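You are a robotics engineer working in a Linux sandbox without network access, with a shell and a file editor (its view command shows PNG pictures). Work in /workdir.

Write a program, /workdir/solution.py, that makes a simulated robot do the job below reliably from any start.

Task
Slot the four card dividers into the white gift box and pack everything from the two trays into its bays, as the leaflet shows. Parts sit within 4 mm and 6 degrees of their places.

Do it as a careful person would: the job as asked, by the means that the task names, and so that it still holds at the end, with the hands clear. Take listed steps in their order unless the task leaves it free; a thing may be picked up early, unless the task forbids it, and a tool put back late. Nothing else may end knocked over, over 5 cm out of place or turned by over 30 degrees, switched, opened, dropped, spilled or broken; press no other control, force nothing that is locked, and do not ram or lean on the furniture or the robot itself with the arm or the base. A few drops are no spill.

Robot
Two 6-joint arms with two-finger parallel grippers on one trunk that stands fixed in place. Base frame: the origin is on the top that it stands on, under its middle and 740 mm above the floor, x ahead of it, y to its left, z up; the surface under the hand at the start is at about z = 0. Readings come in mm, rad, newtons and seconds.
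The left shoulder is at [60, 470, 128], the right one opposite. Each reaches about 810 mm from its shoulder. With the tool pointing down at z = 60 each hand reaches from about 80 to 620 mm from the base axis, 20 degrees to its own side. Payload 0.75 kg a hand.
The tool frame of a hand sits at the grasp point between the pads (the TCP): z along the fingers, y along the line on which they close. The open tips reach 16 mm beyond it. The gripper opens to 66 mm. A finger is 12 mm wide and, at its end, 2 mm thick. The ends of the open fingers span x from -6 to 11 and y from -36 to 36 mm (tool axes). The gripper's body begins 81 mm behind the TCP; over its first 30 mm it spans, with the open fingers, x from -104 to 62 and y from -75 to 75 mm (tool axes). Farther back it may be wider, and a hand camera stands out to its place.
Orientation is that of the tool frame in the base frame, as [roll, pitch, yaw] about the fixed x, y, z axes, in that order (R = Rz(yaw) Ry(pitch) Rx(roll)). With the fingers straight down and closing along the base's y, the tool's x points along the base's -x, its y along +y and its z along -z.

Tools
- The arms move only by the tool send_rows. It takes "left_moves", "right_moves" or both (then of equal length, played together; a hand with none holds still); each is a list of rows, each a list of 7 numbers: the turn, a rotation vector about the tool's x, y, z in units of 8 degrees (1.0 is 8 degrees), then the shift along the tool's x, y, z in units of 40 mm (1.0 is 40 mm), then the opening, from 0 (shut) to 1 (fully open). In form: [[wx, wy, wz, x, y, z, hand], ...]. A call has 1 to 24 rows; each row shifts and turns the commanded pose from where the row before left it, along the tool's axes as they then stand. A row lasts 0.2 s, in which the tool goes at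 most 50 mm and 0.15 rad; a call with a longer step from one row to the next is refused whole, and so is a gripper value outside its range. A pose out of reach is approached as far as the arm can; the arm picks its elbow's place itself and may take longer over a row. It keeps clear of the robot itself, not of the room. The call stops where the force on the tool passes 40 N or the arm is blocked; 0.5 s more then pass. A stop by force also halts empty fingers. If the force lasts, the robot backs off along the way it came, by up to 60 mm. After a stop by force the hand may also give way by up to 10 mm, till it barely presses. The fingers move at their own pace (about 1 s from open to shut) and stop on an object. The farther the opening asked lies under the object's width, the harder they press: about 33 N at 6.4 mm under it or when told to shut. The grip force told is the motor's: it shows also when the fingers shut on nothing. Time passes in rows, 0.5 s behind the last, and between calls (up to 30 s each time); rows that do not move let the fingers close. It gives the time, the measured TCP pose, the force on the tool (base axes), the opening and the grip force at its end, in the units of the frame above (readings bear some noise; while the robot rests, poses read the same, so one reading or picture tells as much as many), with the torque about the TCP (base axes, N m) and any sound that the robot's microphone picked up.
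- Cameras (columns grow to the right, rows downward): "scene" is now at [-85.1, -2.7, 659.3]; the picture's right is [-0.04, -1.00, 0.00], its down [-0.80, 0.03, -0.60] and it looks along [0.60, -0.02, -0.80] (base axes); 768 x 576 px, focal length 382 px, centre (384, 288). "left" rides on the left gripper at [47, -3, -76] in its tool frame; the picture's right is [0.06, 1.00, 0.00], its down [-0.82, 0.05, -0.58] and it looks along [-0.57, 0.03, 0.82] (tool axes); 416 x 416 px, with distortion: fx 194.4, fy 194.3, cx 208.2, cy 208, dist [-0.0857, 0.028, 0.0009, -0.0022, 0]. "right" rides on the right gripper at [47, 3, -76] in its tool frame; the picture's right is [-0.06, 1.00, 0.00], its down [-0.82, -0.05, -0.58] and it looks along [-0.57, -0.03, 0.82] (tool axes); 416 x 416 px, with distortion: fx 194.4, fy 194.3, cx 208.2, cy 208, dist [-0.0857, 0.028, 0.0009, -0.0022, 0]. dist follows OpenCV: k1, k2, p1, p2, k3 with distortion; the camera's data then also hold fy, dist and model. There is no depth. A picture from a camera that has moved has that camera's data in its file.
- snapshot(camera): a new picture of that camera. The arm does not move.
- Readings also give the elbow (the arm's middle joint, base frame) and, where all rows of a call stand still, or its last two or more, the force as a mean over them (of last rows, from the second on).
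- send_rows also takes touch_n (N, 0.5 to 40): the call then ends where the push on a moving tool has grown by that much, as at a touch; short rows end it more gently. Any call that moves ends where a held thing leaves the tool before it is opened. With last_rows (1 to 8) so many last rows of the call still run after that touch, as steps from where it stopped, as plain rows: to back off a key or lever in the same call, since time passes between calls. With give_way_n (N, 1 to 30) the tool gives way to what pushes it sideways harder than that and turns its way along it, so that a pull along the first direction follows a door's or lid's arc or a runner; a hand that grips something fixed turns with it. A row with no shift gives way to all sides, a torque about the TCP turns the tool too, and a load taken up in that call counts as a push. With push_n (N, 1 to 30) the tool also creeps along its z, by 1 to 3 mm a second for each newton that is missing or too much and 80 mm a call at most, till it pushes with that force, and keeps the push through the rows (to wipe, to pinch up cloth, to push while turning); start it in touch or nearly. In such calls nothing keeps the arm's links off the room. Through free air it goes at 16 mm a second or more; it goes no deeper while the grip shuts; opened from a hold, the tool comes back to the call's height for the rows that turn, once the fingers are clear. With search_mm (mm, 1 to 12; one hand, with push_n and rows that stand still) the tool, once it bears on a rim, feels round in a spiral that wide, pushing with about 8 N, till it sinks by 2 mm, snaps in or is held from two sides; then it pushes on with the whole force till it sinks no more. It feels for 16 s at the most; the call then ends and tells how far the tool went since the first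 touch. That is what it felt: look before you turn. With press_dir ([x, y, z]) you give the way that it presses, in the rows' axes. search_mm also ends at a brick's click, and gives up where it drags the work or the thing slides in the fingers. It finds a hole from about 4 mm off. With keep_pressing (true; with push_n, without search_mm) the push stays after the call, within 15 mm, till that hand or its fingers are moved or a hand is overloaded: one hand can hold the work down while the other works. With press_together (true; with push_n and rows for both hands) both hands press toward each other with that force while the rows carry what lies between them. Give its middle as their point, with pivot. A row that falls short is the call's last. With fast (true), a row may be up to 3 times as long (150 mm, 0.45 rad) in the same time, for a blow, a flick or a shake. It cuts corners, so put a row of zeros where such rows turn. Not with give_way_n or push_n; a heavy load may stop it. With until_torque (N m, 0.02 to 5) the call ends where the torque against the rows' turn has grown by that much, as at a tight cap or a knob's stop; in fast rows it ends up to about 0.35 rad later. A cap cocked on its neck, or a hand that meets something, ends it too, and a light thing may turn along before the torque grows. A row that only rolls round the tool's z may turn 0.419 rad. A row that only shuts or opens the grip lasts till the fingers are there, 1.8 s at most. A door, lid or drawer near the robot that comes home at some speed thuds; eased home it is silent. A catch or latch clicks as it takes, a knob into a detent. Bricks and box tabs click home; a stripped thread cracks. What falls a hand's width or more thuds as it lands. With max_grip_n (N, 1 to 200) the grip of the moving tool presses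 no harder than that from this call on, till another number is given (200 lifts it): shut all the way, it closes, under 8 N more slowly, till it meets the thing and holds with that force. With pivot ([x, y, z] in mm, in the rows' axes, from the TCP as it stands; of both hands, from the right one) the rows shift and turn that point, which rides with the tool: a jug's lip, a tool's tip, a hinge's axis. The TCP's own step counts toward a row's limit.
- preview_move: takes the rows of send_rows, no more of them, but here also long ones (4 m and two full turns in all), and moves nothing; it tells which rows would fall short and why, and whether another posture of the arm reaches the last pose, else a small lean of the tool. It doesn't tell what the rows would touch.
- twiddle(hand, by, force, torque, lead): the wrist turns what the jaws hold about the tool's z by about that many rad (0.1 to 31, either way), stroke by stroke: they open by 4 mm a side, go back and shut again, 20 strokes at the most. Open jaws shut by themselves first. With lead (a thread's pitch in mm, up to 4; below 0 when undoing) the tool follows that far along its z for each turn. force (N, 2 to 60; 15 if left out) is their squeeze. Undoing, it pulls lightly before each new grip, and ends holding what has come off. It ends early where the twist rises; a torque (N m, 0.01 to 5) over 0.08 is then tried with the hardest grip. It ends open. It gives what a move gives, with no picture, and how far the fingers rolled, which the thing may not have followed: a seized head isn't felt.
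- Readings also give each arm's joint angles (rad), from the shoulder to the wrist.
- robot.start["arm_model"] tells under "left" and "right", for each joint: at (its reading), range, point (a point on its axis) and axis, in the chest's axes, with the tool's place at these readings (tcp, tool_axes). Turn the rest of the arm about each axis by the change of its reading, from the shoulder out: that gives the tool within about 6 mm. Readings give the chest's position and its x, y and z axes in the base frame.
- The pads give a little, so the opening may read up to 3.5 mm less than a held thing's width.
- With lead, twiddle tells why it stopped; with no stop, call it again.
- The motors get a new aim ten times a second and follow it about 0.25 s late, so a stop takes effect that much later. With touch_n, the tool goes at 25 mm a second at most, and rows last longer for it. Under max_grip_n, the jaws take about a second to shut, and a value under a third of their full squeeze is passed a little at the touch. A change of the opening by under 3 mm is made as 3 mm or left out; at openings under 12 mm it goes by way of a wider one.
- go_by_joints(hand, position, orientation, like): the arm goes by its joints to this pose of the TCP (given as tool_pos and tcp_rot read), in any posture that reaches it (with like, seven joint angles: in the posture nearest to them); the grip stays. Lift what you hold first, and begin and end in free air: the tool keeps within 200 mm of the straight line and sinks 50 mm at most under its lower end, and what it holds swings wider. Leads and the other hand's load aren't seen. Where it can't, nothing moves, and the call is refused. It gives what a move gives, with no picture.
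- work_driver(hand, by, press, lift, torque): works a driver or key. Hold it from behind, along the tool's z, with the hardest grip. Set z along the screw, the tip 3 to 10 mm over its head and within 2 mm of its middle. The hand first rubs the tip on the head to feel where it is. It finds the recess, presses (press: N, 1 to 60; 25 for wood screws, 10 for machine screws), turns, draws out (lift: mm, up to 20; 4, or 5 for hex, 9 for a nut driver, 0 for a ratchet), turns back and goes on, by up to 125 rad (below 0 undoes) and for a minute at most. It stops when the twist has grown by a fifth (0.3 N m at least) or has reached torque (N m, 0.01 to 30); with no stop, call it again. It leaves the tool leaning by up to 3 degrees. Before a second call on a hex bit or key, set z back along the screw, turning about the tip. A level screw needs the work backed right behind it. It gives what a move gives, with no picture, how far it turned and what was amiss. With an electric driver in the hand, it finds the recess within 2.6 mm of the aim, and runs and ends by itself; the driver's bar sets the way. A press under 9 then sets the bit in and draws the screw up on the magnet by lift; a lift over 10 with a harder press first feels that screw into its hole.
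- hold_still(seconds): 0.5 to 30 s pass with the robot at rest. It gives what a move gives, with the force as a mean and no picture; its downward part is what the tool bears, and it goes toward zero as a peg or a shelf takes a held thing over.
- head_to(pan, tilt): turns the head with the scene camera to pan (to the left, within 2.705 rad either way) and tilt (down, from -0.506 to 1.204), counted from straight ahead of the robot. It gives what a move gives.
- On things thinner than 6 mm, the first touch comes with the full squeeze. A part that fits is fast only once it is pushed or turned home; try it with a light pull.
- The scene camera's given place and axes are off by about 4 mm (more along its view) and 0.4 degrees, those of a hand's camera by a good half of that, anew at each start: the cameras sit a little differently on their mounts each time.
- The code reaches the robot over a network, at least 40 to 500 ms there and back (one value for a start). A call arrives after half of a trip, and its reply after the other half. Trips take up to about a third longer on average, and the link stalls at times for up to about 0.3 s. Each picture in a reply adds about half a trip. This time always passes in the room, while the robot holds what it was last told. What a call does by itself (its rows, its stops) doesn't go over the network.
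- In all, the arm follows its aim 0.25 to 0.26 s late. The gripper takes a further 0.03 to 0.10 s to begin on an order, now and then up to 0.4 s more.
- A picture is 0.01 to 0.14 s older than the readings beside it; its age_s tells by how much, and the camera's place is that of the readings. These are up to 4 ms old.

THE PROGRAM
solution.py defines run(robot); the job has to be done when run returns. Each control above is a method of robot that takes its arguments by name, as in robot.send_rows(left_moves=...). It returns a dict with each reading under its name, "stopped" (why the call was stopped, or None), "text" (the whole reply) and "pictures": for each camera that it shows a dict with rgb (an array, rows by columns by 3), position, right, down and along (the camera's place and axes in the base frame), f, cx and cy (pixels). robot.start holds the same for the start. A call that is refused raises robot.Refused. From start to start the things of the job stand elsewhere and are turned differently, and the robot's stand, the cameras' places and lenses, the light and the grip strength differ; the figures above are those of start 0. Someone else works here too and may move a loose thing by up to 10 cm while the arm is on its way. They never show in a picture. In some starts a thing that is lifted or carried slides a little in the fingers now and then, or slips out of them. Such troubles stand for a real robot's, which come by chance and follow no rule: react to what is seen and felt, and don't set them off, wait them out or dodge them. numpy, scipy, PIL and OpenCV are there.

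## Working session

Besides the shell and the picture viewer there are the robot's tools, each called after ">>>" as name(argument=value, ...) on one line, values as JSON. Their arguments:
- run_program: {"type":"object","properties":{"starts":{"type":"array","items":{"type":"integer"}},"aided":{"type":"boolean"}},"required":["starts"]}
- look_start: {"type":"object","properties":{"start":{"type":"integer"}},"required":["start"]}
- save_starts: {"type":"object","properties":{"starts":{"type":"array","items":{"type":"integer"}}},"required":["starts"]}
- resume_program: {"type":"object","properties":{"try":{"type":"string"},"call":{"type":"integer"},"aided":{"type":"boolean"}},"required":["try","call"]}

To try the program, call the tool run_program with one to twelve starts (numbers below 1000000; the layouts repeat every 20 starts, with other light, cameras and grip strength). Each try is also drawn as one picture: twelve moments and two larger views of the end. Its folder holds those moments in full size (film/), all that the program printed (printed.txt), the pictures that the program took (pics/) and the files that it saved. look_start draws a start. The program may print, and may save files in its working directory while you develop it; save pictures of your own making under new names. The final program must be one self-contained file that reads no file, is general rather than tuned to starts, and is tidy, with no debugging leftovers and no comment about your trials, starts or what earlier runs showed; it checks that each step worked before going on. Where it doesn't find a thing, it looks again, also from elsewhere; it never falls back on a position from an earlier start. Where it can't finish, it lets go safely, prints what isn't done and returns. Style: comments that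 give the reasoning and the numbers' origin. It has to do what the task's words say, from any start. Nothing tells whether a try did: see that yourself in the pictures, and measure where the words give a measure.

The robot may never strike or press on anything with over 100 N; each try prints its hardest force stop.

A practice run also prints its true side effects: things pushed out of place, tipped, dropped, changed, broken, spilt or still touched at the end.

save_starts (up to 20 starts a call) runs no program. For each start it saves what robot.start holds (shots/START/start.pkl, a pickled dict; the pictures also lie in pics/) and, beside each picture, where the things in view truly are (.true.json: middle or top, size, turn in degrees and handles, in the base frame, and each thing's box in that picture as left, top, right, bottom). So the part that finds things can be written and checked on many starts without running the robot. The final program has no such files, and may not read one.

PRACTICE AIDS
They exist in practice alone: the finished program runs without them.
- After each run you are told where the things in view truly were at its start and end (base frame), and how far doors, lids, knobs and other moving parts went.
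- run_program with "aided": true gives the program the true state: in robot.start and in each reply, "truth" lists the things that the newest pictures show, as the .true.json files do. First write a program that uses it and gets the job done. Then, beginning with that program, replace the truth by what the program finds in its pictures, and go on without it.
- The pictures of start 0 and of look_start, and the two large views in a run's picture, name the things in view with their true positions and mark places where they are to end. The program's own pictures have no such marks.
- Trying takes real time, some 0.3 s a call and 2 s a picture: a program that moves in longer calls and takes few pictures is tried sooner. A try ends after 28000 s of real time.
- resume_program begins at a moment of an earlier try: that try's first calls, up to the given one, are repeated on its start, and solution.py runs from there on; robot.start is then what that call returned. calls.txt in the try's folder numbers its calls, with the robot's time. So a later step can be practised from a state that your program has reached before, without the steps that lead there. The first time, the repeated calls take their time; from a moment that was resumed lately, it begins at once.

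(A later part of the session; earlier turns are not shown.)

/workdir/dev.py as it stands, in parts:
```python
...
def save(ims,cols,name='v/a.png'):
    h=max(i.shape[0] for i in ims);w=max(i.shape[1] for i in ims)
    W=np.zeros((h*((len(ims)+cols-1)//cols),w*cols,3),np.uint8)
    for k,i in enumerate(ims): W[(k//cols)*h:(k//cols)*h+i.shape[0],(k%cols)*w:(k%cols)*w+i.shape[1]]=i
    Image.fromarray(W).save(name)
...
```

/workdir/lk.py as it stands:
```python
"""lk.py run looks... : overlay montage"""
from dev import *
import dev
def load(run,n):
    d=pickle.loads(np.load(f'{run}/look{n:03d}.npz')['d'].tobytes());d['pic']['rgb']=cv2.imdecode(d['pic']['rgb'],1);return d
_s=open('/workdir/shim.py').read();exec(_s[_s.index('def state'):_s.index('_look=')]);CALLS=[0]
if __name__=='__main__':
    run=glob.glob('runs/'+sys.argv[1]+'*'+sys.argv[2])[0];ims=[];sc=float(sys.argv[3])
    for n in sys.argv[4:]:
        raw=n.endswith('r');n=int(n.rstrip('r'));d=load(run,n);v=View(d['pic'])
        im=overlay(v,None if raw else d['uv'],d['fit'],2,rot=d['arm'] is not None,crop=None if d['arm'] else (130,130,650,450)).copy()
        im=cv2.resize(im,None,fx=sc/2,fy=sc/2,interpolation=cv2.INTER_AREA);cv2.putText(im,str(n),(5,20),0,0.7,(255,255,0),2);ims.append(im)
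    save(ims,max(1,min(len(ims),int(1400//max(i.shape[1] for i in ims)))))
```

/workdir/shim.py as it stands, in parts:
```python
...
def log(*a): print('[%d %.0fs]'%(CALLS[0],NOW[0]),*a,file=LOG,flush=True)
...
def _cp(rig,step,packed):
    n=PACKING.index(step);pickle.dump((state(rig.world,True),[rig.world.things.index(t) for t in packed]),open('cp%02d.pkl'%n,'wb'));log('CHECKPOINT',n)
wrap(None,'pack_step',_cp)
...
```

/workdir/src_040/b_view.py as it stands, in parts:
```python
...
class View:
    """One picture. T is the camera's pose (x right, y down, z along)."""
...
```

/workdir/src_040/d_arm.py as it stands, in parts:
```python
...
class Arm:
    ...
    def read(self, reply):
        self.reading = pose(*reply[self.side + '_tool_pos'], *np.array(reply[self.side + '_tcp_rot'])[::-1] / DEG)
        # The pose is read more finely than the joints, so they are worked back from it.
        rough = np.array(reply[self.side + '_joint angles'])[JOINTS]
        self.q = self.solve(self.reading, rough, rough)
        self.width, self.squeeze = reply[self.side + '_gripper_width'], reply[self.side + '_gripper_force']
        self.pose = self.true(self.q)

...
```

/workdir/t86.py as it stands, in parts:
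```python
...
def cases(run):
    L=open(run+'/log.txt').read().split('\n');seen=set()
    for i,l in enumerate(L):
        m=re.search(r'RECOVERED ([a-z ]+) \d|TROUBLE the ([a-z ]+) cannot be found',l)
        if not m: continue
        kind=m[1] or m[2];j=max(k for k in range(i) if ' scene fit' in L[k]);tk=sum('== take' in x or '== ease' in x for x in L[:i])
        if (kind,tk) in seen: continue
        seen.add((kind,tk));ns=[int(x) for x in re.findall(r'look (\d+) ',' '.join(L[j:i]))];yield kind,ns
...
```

```bash
cd /workdir && sed -n 1,175p src/f_world.py
```

```text
# ----------------------------------------------------------------------------
# What is believed about the arms, the cameras and the things: one Kalman filter
# ----------------------------------------------------------------------------
class Place:
    """A pose, `local`, on a holder: an arm, a thing, or None for the room."""

    def __init__(self, holder, local):
        self.holder, self.local = holder, local

    @property
    def pose(self):
        return self.local if self.holder is None else self.holder.pose @ self.local

    @property
    def spot(self):
        return tuple(self.local[:2, 3].round())


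class Thing(Place):
    def __init__(self, kind, at):
        super().__init__(None, np.eye(4))
        self.kind, self.shape, self.at = kind, SHAPES[kind], at
        self.match, self.points = 1.0, 0  # how the last picture agreed, and on how many points
        self.lost, self.grip = False, None
        self.tried = collections.Counter()  # grips and stopovers, so that one that keeps failing is given up

    @property
    def body(self):
        return self.shape, self.pose

    @property
    def middle(self):
        return apply(self.pose, self.shape.middle)

    def rides_on(self, other):
        return self is other or (isinstance(self.holder, Thing) and self.holder.rides_on(other))


def resting(shape, T, shift, turn, rise=0.1, tilt=0.1):
    """The doubt about a shape that can shift and turn on a level surface, but hardly rise or tilt."""
    return seen_from(T, pose(*apply(T, shape.middle)), spread((shift, shift, rise), (tilt, tilt, turn)))


def in_fingers(thing, slide, swivel):
    """The doubt about a held thing, which slides and swivels in the plane of the pads, and may sit a little askew."""
    return seen_from(thing.local, np.eye(4), spread((slide, slide / 20, slide), (swivel / 20, swivel, swivel / 4)))


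def pierces_wall(corners):
    """Whether some of a thing's corners, in the box's axes, lie well inside its walls and some outside."""
    outside = (np.abs(corners[corners[:, 2] < RIM - 3, :2]) - (BOX_X, BOX_Y)).max(1)
    return (outside < -5).any() and (outside > 1).any()


SLACK = spread(0.6, 0.2)             # what joint offsets leave unexplained of a hand's pose
MOUNT = spread((2.5, 2.5, 4), 0.25)  # how far a hand's camera sits from its given place
HEAD = 48                            # the scene camera's place in the state, after the arms'


class World:
    def __init__(self, start):
        self.arms = [Arm('left', start, 0), Arm('right', start, 24)]
        self.head = View(start['pictures']['scene']).T
        self.things, self.tints = [], {}
        # The wrist joints carry most of the 2 to 6 degrees by which a hand is misread.
        arm = block_diag(np.diag((np.array([1.2, 1.2, 1.2, 4, 2.5, 3.5]) * DEG) ** 2),
                         spread(4, 0.8), MOUNT, SLACK)
        self.doubt = block_diag(arm, arm, spread((4, 4, 7), 0.45))
        for arm in self.arms:
            # All the same, the fingertips lie within some millimetres of their reading.
            self.learn(self.sway(arm)[:3], np.zeros(3), 7.0 ** 2 * np.eye(3))

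    def add(self, kind, T):
        thing = Thing(kind, len(self.doubt))
        self.doubt = block_diag(self.doubt, np.zeros((6, 6)))
        self.stand(thing, T, resting(thing.shape, T, 5, 3, 0.2, 0.15))
        self.things.append(thing)

    def of_kind(self, *kinds):
        return [thing for thing in self.things if thing.kind in kinds]

    @property
    def box(self):
        return self.of_kind('box')[0]

    def known(self, *without):
        """The things whose places are known, but for some and for what rides on those."""
        without = [*without, *(thing for thing in self.things if thing.lost)]
        return [thing for thing in self.things if not any(thing.rides_on(other) for other in without)]

    def bodies(self, *without):
        return [thing.body for thing in self.known(*without)]

    def loaded(self, thing):
        """The shape of a thing together with what rides on it."""
        parts = [other for other in self.things if other is thing or (other.rides_on(thing) and not other.lost)]
        return joined([(part.shape, inv(thing.pose) @ part.pose) for part in parts]) if parts[1:] else thing.shape

    def support(self, thing, least=25):
        """How the last picture agreed with a thing and its load; 1 if it showed too few points of them."""
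        parts = [other for other in self.known() if other.rides_on(thing)]
        points = sum(part.points for part in parts)
        return sum(part.match * part.points for part in parts) / points if points > least else 1.0

    def ground(self, point):
        """The tray or the box that lies under a point, if any."""
        for thing in self.known():
            if thing.kind in FURNITURE and (np.abs(apply(inv(thing.pose), point)) < thing.shape.high)[:2].all():
                return thing
        return None

    def level(self, shape, T):
        """The height of the surface under a shape: a tray's floor, the box's, or the table."""
        return 0.0 if self.ground(apply(T, shape.middle)) is None else FLOOR

    def is_free(self, shape, T, *without):
        """Two things can't stand in one place, but rough poses may overlap a little. Bottles stand in the insert."""
        for thing in self.known(*without) if shape.radius < LARGE else ():
            if thing.kind == 'box' and pierces_wall(apply(inv(thing.pose) @ T, shape.corners)):
                return False
            if thing.kind in FURNITURE or (thing.kind == 'insert' and shape.is_round):
                continue
            offset = np.abs(apply(inv(thing.pose) @ T, shape.middle) - thing.shape.middle)
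            if (offset < (thing.shape.high - thing.shape.low) / 2 + 3).all() or gap([(shape, T)], [thing.body], 0) < -4:
                return False
        return True

    def block(self, at):
        return np.eye(6, len(self.doubt), at)

    def sway(self, part):
        """The step of an arm's tool or of a thing, in its own axes, for a step of the state."""
        if part is None:
            return np.zeros((6, len(self.doubt)))
        if isinstance(part, Thing):
            return self.block(part.at) + adjoint(inv(part.local)) @ self.sway(part.holder)
        return (part.jacobian(part.q + part.error[:6])[1] @ self.block(part.at)
                + adjoint(inv(part.pose) @ part.foot) @ self.block(part.at + 6) + self.block(part.at + 18))

    def camera(self, arm):
        """The pose and the sway of an arm's camera, or of the scene camera for None."""
        if arm is None:
            return self.head, self.block(HEAD)
        return arm.camera(), adjoint(inv(arm.mount)) @ self.sway(arm) + self.block(arm.at + 12)

    def shift(self, step):
        for arm in self.arms:
            arm.error += step[arm.at:arm.at + 24]
            arm.pose = arm.true(arm.q)
        self.head = self.head @ twist(step[HEAD:HEAD + 6])
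        for thing in self.things:
            thing.local = thing.local @ twist(step[thing.at:thing.at + 6])

    def learn(self, design, news, noise):
        gain = np.linalg.solve(design @ self.doubt @ design.T + noise, design @ self.doubt).T
        self.shift(gain @ news)
        self.doubt -= gain @ design @ self.doubt
        self.doubt = (self.doubt + self.doubt.T) / 2

    def loosen(self, at, doubt, keep=1.0):
        """Add doubt to six numbers of the state, and keep only a share of what was known of them."""
        self.doubt[at:at + 6] *= keep
        self.doubt[:, at:at + 6] *= keep
        self.doubt[at:at + 6, at:at + 6] += doubt

    def moved(self, arm, before):
        """An arm's slack belongs to a posture; it fades over about 150 mm or 40 degrees."""
        distance, angle = apart(before, arm.pose)
        keep = np.exp(-distance / 150 - angle / 40)
        self.loosen(arm.at + 18, (1 - keep ** 2) * SLACK, keep)
        arm.error[18:] *= keep
        arm.pose = arm.true(arm.q)
```

```bash
cd /workdir && for r in runs/02[157]_* runs/030_* runs/032_*; do grep -E "== take|left the tool|not in the hand|gripped" $r/log.txt | awk -v r=${r#runs/} '/== take/{k=$5 " " $6} /gripped/{g=$1; gsub(/\[/,"",g)} /TROUBLE/{c=$1; gsub(/\[/,"",c); s=s " " k "+" (c-g) } END{if (s) print r, s}'; done | cut -c1-200; ls -d runs/02[157]_* runs/030_* runs/032_* | wc -l
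```

```text
021_start6  cotton buds+2
025_start12  charger left+1 towel right+3
027_start28  dental kit+74
030_start25  cotton buds+2
030_start31  charger left+3
030_start33  battery right+2
030_start36  tube right+3
030_start37  long divider+4
032_start42  charger left+3
032_start45  towel right+2 battery left+2
48
```

```bash
cd /workdir && cat src/e_find.py; sed -n 1,112p src/b_view.py; cat t91.py; head -12 t72.py
```

```text
# ----------------------------------------------------------------------------
# Finding a thing in a picture
# ----------------------------------------------------------------------------
def likeness(seen, colour, tolerance=0.2):
    """How well colours match (0 to 1), from their logs. Shade and blur may darken and dull one."""
    bright = (seen - colour).mean(-1)
    seen, colour = seen - seen.mean(-1, keepdims=True), colour - colour.mean(-1, keepdims=True)
    vivid = np.clip((seen * colour).sum(-1) / ((colour ** 2).sum(-1) + 1e-6), 1 - 2.25 * tolerance, 1 + 1.25 * tolerance)
    hue = ((seen - vivid[..., None] * colour) ** 2).sum(-1)
    return np.exp(-0.5 * (hue / tolerance ** 2 + (bright / np.where(bright > 0, 0.4, 0.55)) ** 2))


def agreement(view, outline, fit, number):
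    """The share of a body's outline that is there, less if it has the wrong colour."""
    own = outline.owners == number
    colour = likeness(outline.seen(view)[own], outline.colours[own]).mean()
    return fit[outline.body == number].mean() * min(1.0, colour / 0.65)


def search(view, shape, T, half, turns, cell, count):
    """The likeliest poses of a shape, shifted from T by up to `half` and turned by any of `turns`.

    A pose scores where the shape's colour lies just inside its outline and not just outside.
    Seen on level planes, a shift of the shape is a shift of the picture, which makes that quick.
    """
    n, pad = int(half / cell), int((1.3 * shape.radius + 12) / cell)
    grid = np.arange(-n - pad, n + pad + 1) * cell
    middle = apply(T, shape.middle)
    plane = np.stack(np.meshgrid(grid + middle[0], grid + middle[1], [0.0], indexing='ij'), -1)[:, :, 0]
    logs, maps, best, best_turn = {}, {}, np.zeros((2 * n + 1,) * 2, np.float32), np.zeros((2 * n + 1,) * 2)
    for turn in turns:
        body = [(shape, about(middle, pose(yaw=turn)) @ T)]
        spacing = shape.radius * view.f[0] / np.linalg.norm(view.T[:3, 3] - middle) / 9
        outline = Outline(view, body, [0], spacing)
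        points = outline.points(body)
        points[:, 2] = np.round(points[:, 2] / (3 * cell)) * 3 * cell
        uv = view.project(points)
        to_plane = np.linalg.inv(np.stack([view.project(points + axis) - uv for axis in np.eye(3)[:2]], 2))
        sides = [points[:, :2] - middle[:2] + np.einsum('nij,nj->ni', to_plane, outline.uv - uv + k * outline.normal)
                 for k in (-1.4, 1.4)]
        sides = np.clip(np.round(np.array(sides) / cell).astype(int) + pad, 0, 2 * pad)
        total, full = np.zeros_like(best), 1e-6
        for side, i in zip(*np.nonzero(outline.owners == 0)):
            colour, height = outline.colours[side, i], points[i, 2]
            key = (height, *np.round(colour / 0.3))
            if height not in logs:
                logs[height] = np.log(sample(view.smooth, view.project(plane + (0, 0, height)))) - view.tint
            if key not in maps:
                maps[key] = likeness(logs[height], colour, shape.tolerance).astype(np.float32)
            (a, b), (c, d) = sides[side, i], sides[1 - side, i]
            total += maps[key][a:a + 2 * n + 1, b:b + 2 * n + 1] - maps[key][c:c + 2 * n + 1, d:d + 2 * n + 1]
            full += 1 if outline.owners[1 - side, i] else 1 - likeness(outline.colours[1 - side, i], colour, shape.tolerance)
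        best_turn[total / full > best] = turn
        best = np.maximum(best, total / full)
    peaks = np.argwhere((best == cv2.dilate(best, np.ones((5, 5)))) & (best > 0))
    peaks = peaks[np.argsort(-best[peaks[:, 0], peaks[:, 1]])[:count]]
    return [(best[i, j], pose((i - n) * cell, (j - n) * cell) @ about(middle, pose(yaw=best_turn[i, j])) @ T)
            for i, j in peaks]


def hunt(views, outlines, bodies, frame, doubt):
    """The step of a frame that best lays outlines, moving with it, on the edges in their pictures.

    Many steps within the doubt are tried; each round closes in on the best ones with less blur.
    """
    random, mean, cloud = np.random.default_rng(0), np.zeros(6), 1.5 * doubt
    for blur, count in ((4.0, 4000), (3.0, 1000), (2.0, 600), (1.3, 600)):
        steps = random.multivariate_normal(mean, cloud, count)
        turns, scores = Rotation.from_rotvec(-steps[:, 3:]).as_matrix(), []
        for view, outline in zip(views, outlines):
            log = np.log(cv2.GaussianBlur(view.smooth, (0, 0), blur / 2))
            points = apply(inv(frame), outline.points(bodies)) @ turns + steps[:, None, :3]
            uv = view.pixel(apply(inv(view.T) @ frame, points))
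            change = sample(log, uv + blur * outline.normal) - sample(log, uv - blur * outline.normal)
            score = np.clip((change * outline.change).sum(2) / np.maximum(outline.contrast, 0.3), -0.6, 0.6)
            scores.append(score * view.sees(uv))
        score = np.hstack(scores).mean(1) - 0.001 * (steps @ np.linalg.inv(doubt) * steps).sum(1)
        best = steps[np.argsort(-score)[:12]]
        mean, cloud = best[:4].mean(0), 1.5 * np.cov(best.T) + 0.03 * cloud
    return mean


def sights(views, bodies, spacing):
    """The views that show enough of the first body, and its outlines in them."""
    outlines = [Outline(view, bodies, [0], spacing) for view in views]
    enough = [len(outline.uv) >= 8 for outline in outlines]
    return list(itertools.compress(views, enough)), list(itertools.compress(outlines, enough))


def snap(views, shape, T, others, doubt, reaches=(4.0, 2.5)):
    """Pull one shape onto the pictures' edges. Gives its pose, the share of its visible outline
    that is there (and in the right colour), and the number of points on that outline."""
    first, information = T, np.linalg.inv(doubt)
    for reach in reaches:
        bodies = [(shape, T)] + others
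        views, outlines = sights(views, bodies, 2.0)
        if not views:
            return T, 0.0, 0
        design = np.vstack([outline.motion(view, bodies)[0] for view, outline in zip(views, outlines)])
        places, worth = np.hstack([outline.find_edges(view, reach) for view, outline in zip(views, outlines)])
        step, _, fit = settle(design, places, worth, information, step_of(inv(T) @ first),
                              np.maximum(0.7, reach * np.array([0.5, 0.35, 0.25])))
        T = T @ twist(step)
    matches, counts = [], [len(outline.uv) for outline in outlines]
    for view, outline, part in zip(views, outlines, np.split(fit, np.cumsum(counts))):
        outline.motion(view, [(shape, T)] + others)
        matches.append(agreement(view, outline, part, 0))
    # A close view has many more points than a far one, but must not outvote it.
    return T, np.average(matches, weights=np.minimum(counts, 150)), len(fit)


def snaps(views, shape, T, others, doubt, count):
    """`snap` from several starts all over a doubt, since the edges of other things may trap a single one."""
    steps = np.r_[np.zeros((1, 6)), np.random.default_rng(0).multivariate_normal(np.zeros(6), doubt, count - 1)]
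    return [snap(views, shape, T @ twist(step), others, doubt) for step in steps]


def home_in(views, shape, T, others, doubt):
    """Like `snap`, but from anywhere within a wide doubt."""
    bodies = [(shape, T)] + others
    showing, outlines = sights(views, bodies, 9.0 if shape.radius > LARGE else 4.0)
    if not showing:
        return T, 0.0, 0
    return snap(views, shape, T @ twist(hunt(showing, outlines, bodies, T, doubt)), others, doubt / 9)


# ----------------------------------------------------------------------------
# Pictures, and the edges of shapes in them
# ----------------------------------------------------------------------------
class View:
    """One picture. T is the camera's pose (x right, y down, z along)."""

    def __init__(self, picture):
        self.rgb = np.asarray(picture['rgb'])
        self.smooth = cv2.GaussianBlur(self.rgb.astype(np.float32), (0, 0), 0.5) + np.float32(DARK)
        self.f = np.array([picture['f'], picture.get('fy', picture['f'])], float)
        # The centre is given from the picture's corner; arrays count from the first pixel's middle.
        self.centre = np.array([picture['cx'], picture['cy']], float) - 0.5
        self.dist = np.asarray(picture.get('dist', np.zeros(5)), float)
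        axes = np.array([picture['right'], picture['down'], picture['along']], float).T
        self.T = np.eye(4)
        self.T[:3, :3] = Rotation.from_matrix(axes).as_matrix()
        self.T[:3, 3] = picture['position']
        # Only the hands' cameras distort, and the gripper's body may cover their last rows.
        self.size = np.array(self.rgb.shape[1::-1]) * (1, 0.87 if self.dist.any() else 1)

    def pixel(self, points):
        """Project points that are given in the camera's own axes."""
        depth = np.maximum(points[..., 2], 1.0)
        x, y = points[..., 0] / depth, points[..., 1] / depth
        if self.dist.any():
            # Far outside the lens's field its polynomial means nothing, so it is capped there.
            r2 = np.minimum(x * x + y * y, 3.0)
            k1, k2, p1, p2, k3 = self.dist
            gain = 1 + r2 * (k1 + r2 * (k2 + r2 * k3))
            x, y = (x * gain + 2 * p1 * x * y + p2 * (r2 + 2 * x * x),
                    y * gain + 2 * p2 * x * y + p1 * (r2 + 2 * y * y))
        return np.stack([x, y], -1) * self.f + self.centre

    def project(self, points):
        return self.pixel(apply(inv(self.T), points))

    def sees(self, uv, margin=3):
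        return ((uv >= margin) & (uv <= self.size - 1 - margin)).all(-1)


def sample(image, uv):
    """An image's values between its pixels. OpenCV takes the places in rows of limited length."""
    flat = uv.reshape(-1, 2).astype(np.float32)
    padded = np.r_[flat, np.zeros((-len(flat) % 1024 or 1024, 2), np.float32)].reshape(-1, 1024, 2)
    values = cv2.remap(image, padded, None, cv2.INTER_LINEAR, borderMode=cv2.BORDER_REPLICATE)
    return values.reshape(-1, *image.shape[2:])[:len(flat)].reshape(*uv.shape[:-1], *image.shape[2:])


def telling_change(changes):
    """The mix of colour channels that best shows each of some changes of log colour.

    A shadow easily reverses a small change of brightness, so there the change of hue counts.
    Deep shade reverses a large one too, so a strong change of hue counts alone.
    """
    bright = changes.mean(1, keepdims=True)
    hue = changes - bright
    size = np.linalg.norm(hue, axis=1, keepdims=True)
    share = (size < 0.53) * bright ** 4 / (bright ** 4 + np.clip(size, 1e-4, 0.15) ** 4)
    return unit(hue + share * bright) / np.sqrt(3)


class Outline:
    """Points on the visible edges of the wanted bodies, as a view should show them.

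    For each point: its body, its place on that body, its pixel, the edge's normal in the
    picture, and the colours and bodies expected before and behind the edge along that normal.
    """

    def __init__(self, view, bodies, wanted, spacing=3.0):
        origin, rows = view.T[:3, 3], []
        for number in wanted:
            shape, T = bodies[number]
            e = shape.edges
            sight = unit(e[:, :3] - apply(inv(T), origin))
            front1, front2 = ((sight * e[:, k:k + 3]).sum(1) < -shape.gloss for k in (7, 10))
            crease = (e[:, 7:10] * e[:, 10:13]).sum(1) < 0.6
            index = np.flatnonzero((front1 != front2) | (crease & front1))
            to_camera = inv(view.T) @ T
            P, tangent = apply(to_camera, e[index, :3]), e[index, 3:6] @ to_camera[:3, :3].T
            uv = view.pixel(P)
            run = (view.pixel(P + 0.1 * tangent) - uv) * 10
            length = np.linalg.norm(run, axis=1) * e[index, 6] * ((P[:, 2] > 15) & view.sees(uv))
            keep = np.diff(np.floor(np.r_[0, np.cumsum(length)] / spacing)) > 0
            rows.append(np.c_[np.full(len(P), number), index, e[index, :3], P, tangent, uv, unit(run)][keep])
        rows = np.vstack(rows)
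        body, P, uv = rows[:, 0].astype(int), rows[:, 5:8], rows[:, 11:13]
        normal = np.c_[-rows[:, 14], rows[:, 13]]
        across = unit(np.cross(P, rows[:, 8:11]))
        across *= np.sign(((view.pixel(P + 0.1 * across) - uv) * normal).sum(1))[:, None]
        # One ray meets the edge, and one passes 0.6 px to either side of it.
        rays = np.vstack([unit(unit(P) + side * 0.6 / view.f[0] * across) for side in (0, -1, 1)])
        rays = rays @ view.T[:3, :3].T
        depth, owner, colour, up = (np.array(np.split(values, 3)) for values in cast(bodies, origin, rays))
        distance = np.linalg.norm(P, axis=1)
        # What lies close behind the edge of a light top face is in the thing's shade: darker by a third, as measured.
        shady = (np.abs(depth[1:] - distance - 32) < 28) & (up[:0:-1] > 0.6) & (colour[:0:-1].mean(2) > np.log(110))
        colour[1:][shady] -= 0.35
        change = telling_change(colour[2] - colour[1])
        contrast = (change * (colour[2] - colour[1])).sum(1)
        keep = (depth[0] > distance - 0.8) & (contrast > 0.08) & (owner[1:] == body).any(0)
        # Where a thing stands on something, its edge is lost in the shade of the corner.
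        foot = (rows[:, 4] < 1.5) & (depth[1:].max(0) < distance + 5)
        keep &= ~foot
        self.body, self.index, self.local = body[keep], rows[keep, 1].astype(int), rows[keep, 2:5]
        self.uv, self.normal = uv[keep], normal[keep]
        self.colours, self.owners = colour[1:, keep], owner[1:, keep]
        self.change, self.contrast = change[keep], contrast[keep]

    def keep(self, which):
        for name in ('body', 'index', 'local', 'uv', 'normal', 'change', 'contrast'):
from t86 import *
import dev,inspect
run='runs/'+sys.argv[1];kind,ns=list(cases(run))[int(sys.argv[2])];w,views,t,tr=setup(run,kind,ns);ov=w.view(load(run,ns[0])['pic'],None);print(tr and (tr['centre'],tr['yaw'],tr['tilt']))
for v in [ov]+views:
    for X in falls(w,v,t,t.middle*(1,1,0)):
        s,T=examine(w,views,t,[X]);print(show(t,X),'->','%.2f'%s,show(t,T))
    print()
from lk import *
def cp(run,n):
    d,done=pickle.load(open('runs/%s/cp%02d.pkl'%(run,n),'rb'));w=restore(d);return w,[w.things[i] for i in done]
st=pickle.load(open('shots/0/start.pkl','rb'))
if __name__=='__main__':
  for run in sys.argv[1].split(','):
    for n in map(int,sys.argv[2:]):
        w,done=cp(run,n);kind,x,y,z=PACKING[n];place=Place(w.box,pose(x,y,FLOOR+z))
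        thing=min((t for t in w.of_kind(kind) if t not in done),key=lambda t:apart(t.pose,w.box.pose)[0])
        arm,grip,stop=route(w,thing,place)
        if stop is not place: continue
        target=raised(place.pose,36);T=target@grip.tool;free=w.arms[arm is w.arms[0]]
```

```bash
cd /workdir && cat t86.py; cat dev.py | head -30; grep -l RECOVERED runs/0[234]*/log.txt | xargs grep -c RECOVERED | sed 's/runs.//; s/.log.txt//; s/_start/_/' | tr '\n' ' '; grep -n "scene" runs/040_start53/log.txt | head -5
```

```text
"""t86.py run... : replay the recoveries"""
from lk import *
import re
RN={v:k for k,v in NAMES.items()}
def cases(run):
    L=open(run+'/log.txt').read().split('\n');seen=set()
    for i,l in enumerate(L):
        m=re.search(r'RECOVERED ([a-z ]+) \d|TROUBLE the ([a-z ]+) cannot be found',l)
        if not m: continue
        kind=m[1] or m[2];j=max(k for k in range(i) if ' scene fit' in L[k]);tk=sum('== take' in x or '== ease' in x for x in L[:i])
        if (kind,tk) in seen: continue
        seen.add((kind,tk));ns=[int(x) for x in re.findall(r'look (\d+) ',' '.join(L[j:i]))];yield kind,ns
def setup(run,kind,ns):
    ds=[load(run,n) for n in ns[1:4]];views=[]
    for d in ds:
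        w=restore(d['after']);views.append(w.view(d['pic'],next(a for a in w.arms if a.side==d['arm'])))
    t=[t for t in w.of_kind(kind) if t.lost][0];tr=[]
    for d in ds+[load(run,ns[0])]:
        x=d['truth'] or [];tr+=[q for q in (x['things'] if isinstance(x,dict) else x) if q['name']==RN.get(kind) and all(np.linalg.norm(o.middle-q['centre'])>8 for o in w.of_kind(kind) if o is not t)]
    return w,views,t,tr and tr[0]
def show(t,T): return None if T is None else '%s yaw %.0f tilt %.0f'%(apply(T,t.shape.middle).round(),yaw_of(T),tilt_of(T))
if __name__=='__main__':
  for run in sum((sorted(glob.glob('runs/%s'%r)) for r in sys.argv[1:]),[]):
    for kind,ns in cases(run):
        w,views,t,tr=setup(run,kind,ns);t0=time.time();spot=t.middle*(1,1,0)
        d=load(run,ns[0]);ov=w.view(d['pic'],None);a=examine(w,views,t,[t.pose]);b=examine(w,views,t,[X for v in [ov]+views for X in falls(w,v,t,spot)])
        print(run[5:],ns[1],kind,'%.0fs'%(time.time()-t0),'first %.2f'%a[0],'| %.2f'%b[0],show(t,b[1]),'| true',tr and (tr['centre'],tr['yaw']+90*(kind!='short divider'),tr['tilt']),flush=True)
import glob,pickle,json,sys,time
from PIL import Image
exec(compile(''.join(open(f).read() for f in sorted(glob.glob('/workdir/src/[a-y]_*.py'))),'all','exec'))
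open('/workdir/all','w').write(''.join(open(f).read() for f in sorted(glob.glob('/workdir/src/[a-y]_*.py'))))
np.set_printoptions(precision=2, suppress=True, linewidth=170)
def loadpic(path):
    d=json.load(open(path.replace('.png','.json'))); d['rgb']=np.array(Image.open(path).convert('RGB')); return d
def overlay(view,ol,good=None,scale=3,crop=None,rot=False):
    im=cv2.resize(view.rgb,None,fx=scale,fy=scale,interpolation=cv2.INTER_CUBIC)
    if ol is not None:
      for i,p in enumerate(getattr(ol,'uv',ol)):
        g=1 if good is None else good[i]
        cv2.circle(im,tuple(int(k) for k in np.round(((p+0.5)*scale-0.5)*16)),int(12),(0,220,0) if g>0.4 else (255,0,0),-1,cv2.LINE_AA,4)
    if crop: im=im[crop[1]*scale:crop[3]*scale,crop[0]*scale:crop[2]*scale]
    return im[::-1,::-1] if rot else im
def save(ims,cols,name='v/a.png'):
    h=max(i.shape[0] for i in ims);w=max(i.shape[1] for i in ims)
    W=np.zeros((h*((len(ims)+cols-1)//cols),w*cols,3),np.uint8)
    for k,i in enumerate(ims): W[(k//cols)*h:(k//cols)*h+i.shape[0],(k%cols)*w:(k%cols)*w+i.shape[1]]=i
    Image.fromarray(W).save(name)
def toolpose(r,side):
    T=np.eye(4);T[:3,3]=r[side+'_tool_pos'];T[:3,:3]=Rotation.from_euler('xyz',r[side+'_tcp_rot']).as_matrix();return T
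def ortho(view,T,xr,yr,z,res=0.5,grid=10,lab=20):
    xs=np.arange(xr[1],xr[0],-res)-res/2; ys=np.arange(yr[1],yr[0],-res)-res/2
    X,Y=np.meshgrid(xs,ys,indexing='ij'); uv=view.project(apply(T,np.stack([X,Y,X*0+z],-1))).astype(np.float32)
    im=cv2.remap(view.rgb,uv,None,cv2.INTER_CUBIC)
    if grid:
        for x in range(int(np.ceil(xr[0]/grid))*grid,int(xr[1])+1,grid):
            for y in range(int(np.ceil(yr[0]/grid))*grid,int(yr[1])+1,grid):
                r,c=int(round((xr[1]-x)/res)),int(round((yr[1]-y)/res)); im[max(r-1,0):r+1,max(c-1,0):c+1]=(255,0,0) if x%50 or y%50 else (0,0,255)
026_0:2 026_1:3 026_2:3 026_3:3 026_4:5 026_5:3 027_28:3 030_25:1 030_31:1 030_32:1 030_35:1 030_36:3 030_37:1 030_38:1 031_20:15 031_21:3 031_22:3 031_23:3 031_24:3 031_25:2 031_26:4 031_27:3 032_42:2 032_45:3 032_46:1 032_48:1 033_49:1 034_45:2 040_52:9 040_53:1 040_54:9 040_55:14 040_56:5 040_57:5 040_58:4 040_59:5 2:[5 10s] look 0 scene fit 0.73 innov 1.4 0.18 
3:[5 10s] look 1 scene fit 0.73 innov 1.3 0.14 
4:[5 10s] look 2 scene fit 0.77 innov 1.3 0.16 
5:[5 10s] look 3 scene fit 0.84 innov 0.3 0.03 
18:[34 81s] look 16 scene fit 0.84 innov 0.3 0.03 
```

```bash
cd /workdir && cat > t100.py <<'EOF'
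from t86 import *
def ref(run):
    L=open(run+'/log.txt').read();L=L[:L.index('CHECKPOINT')];n=int(re.findall(r'look (\d+) scene',L)[0]);return View(load(run,n)['pic'])
if __name__=='__main__':
  ims=[]
  for run,k in (('040_start53',0),('040_start55',0),('040_start55',1),('040_start59',0),('032_start45',1),('032_start42',0)):
    run='runs/'+run;kind,ns=list(cases(run))[k];a=ref(run);b=View(load(run,ns[0])['pic'])
    d=np.log(cv2.GaussianBlur(b.smooth,(0,0),0.8))-np.log(cv2.GaussianBlur(a.smooth,(0,0),0.8));m=np.median(d,(0,1));d=np.abs(d-m).max(2);print(run,kind,m,np.percentile(d,[50,90,99]).round(3))
    im=b.rgb.copy();im[d>0.1]=(255,0,0);ims.append(cv2.resize(im[215:360,130:650],None,fx=1.3,fy=1.3))
  save(ims,2)
EOF
rm -f v/a.png; OMP_NUM_THREADS=1 timeout 200 python3 t100.py
```

```text
runs/040_start53 short divider [-0. -0. -0.] [0.01 0.03 0.54]
runs/040_start55 long divider [ 0. -0. -0.] [0.01 0.02 0.64]
runs/040_start55 long divider [ 0. -0. -0.] [0.01 0.06 0.64]
runs/040_start59 short divider [-0. -0. -0.] [0.01 0.03 0.59]
runs/032_start45 towel [-0. -0. -0.] [0.01 0.06 0.72]
runs/032_start42 charger [-0. -0. -0.] [0.01 0.04 0.55]
```

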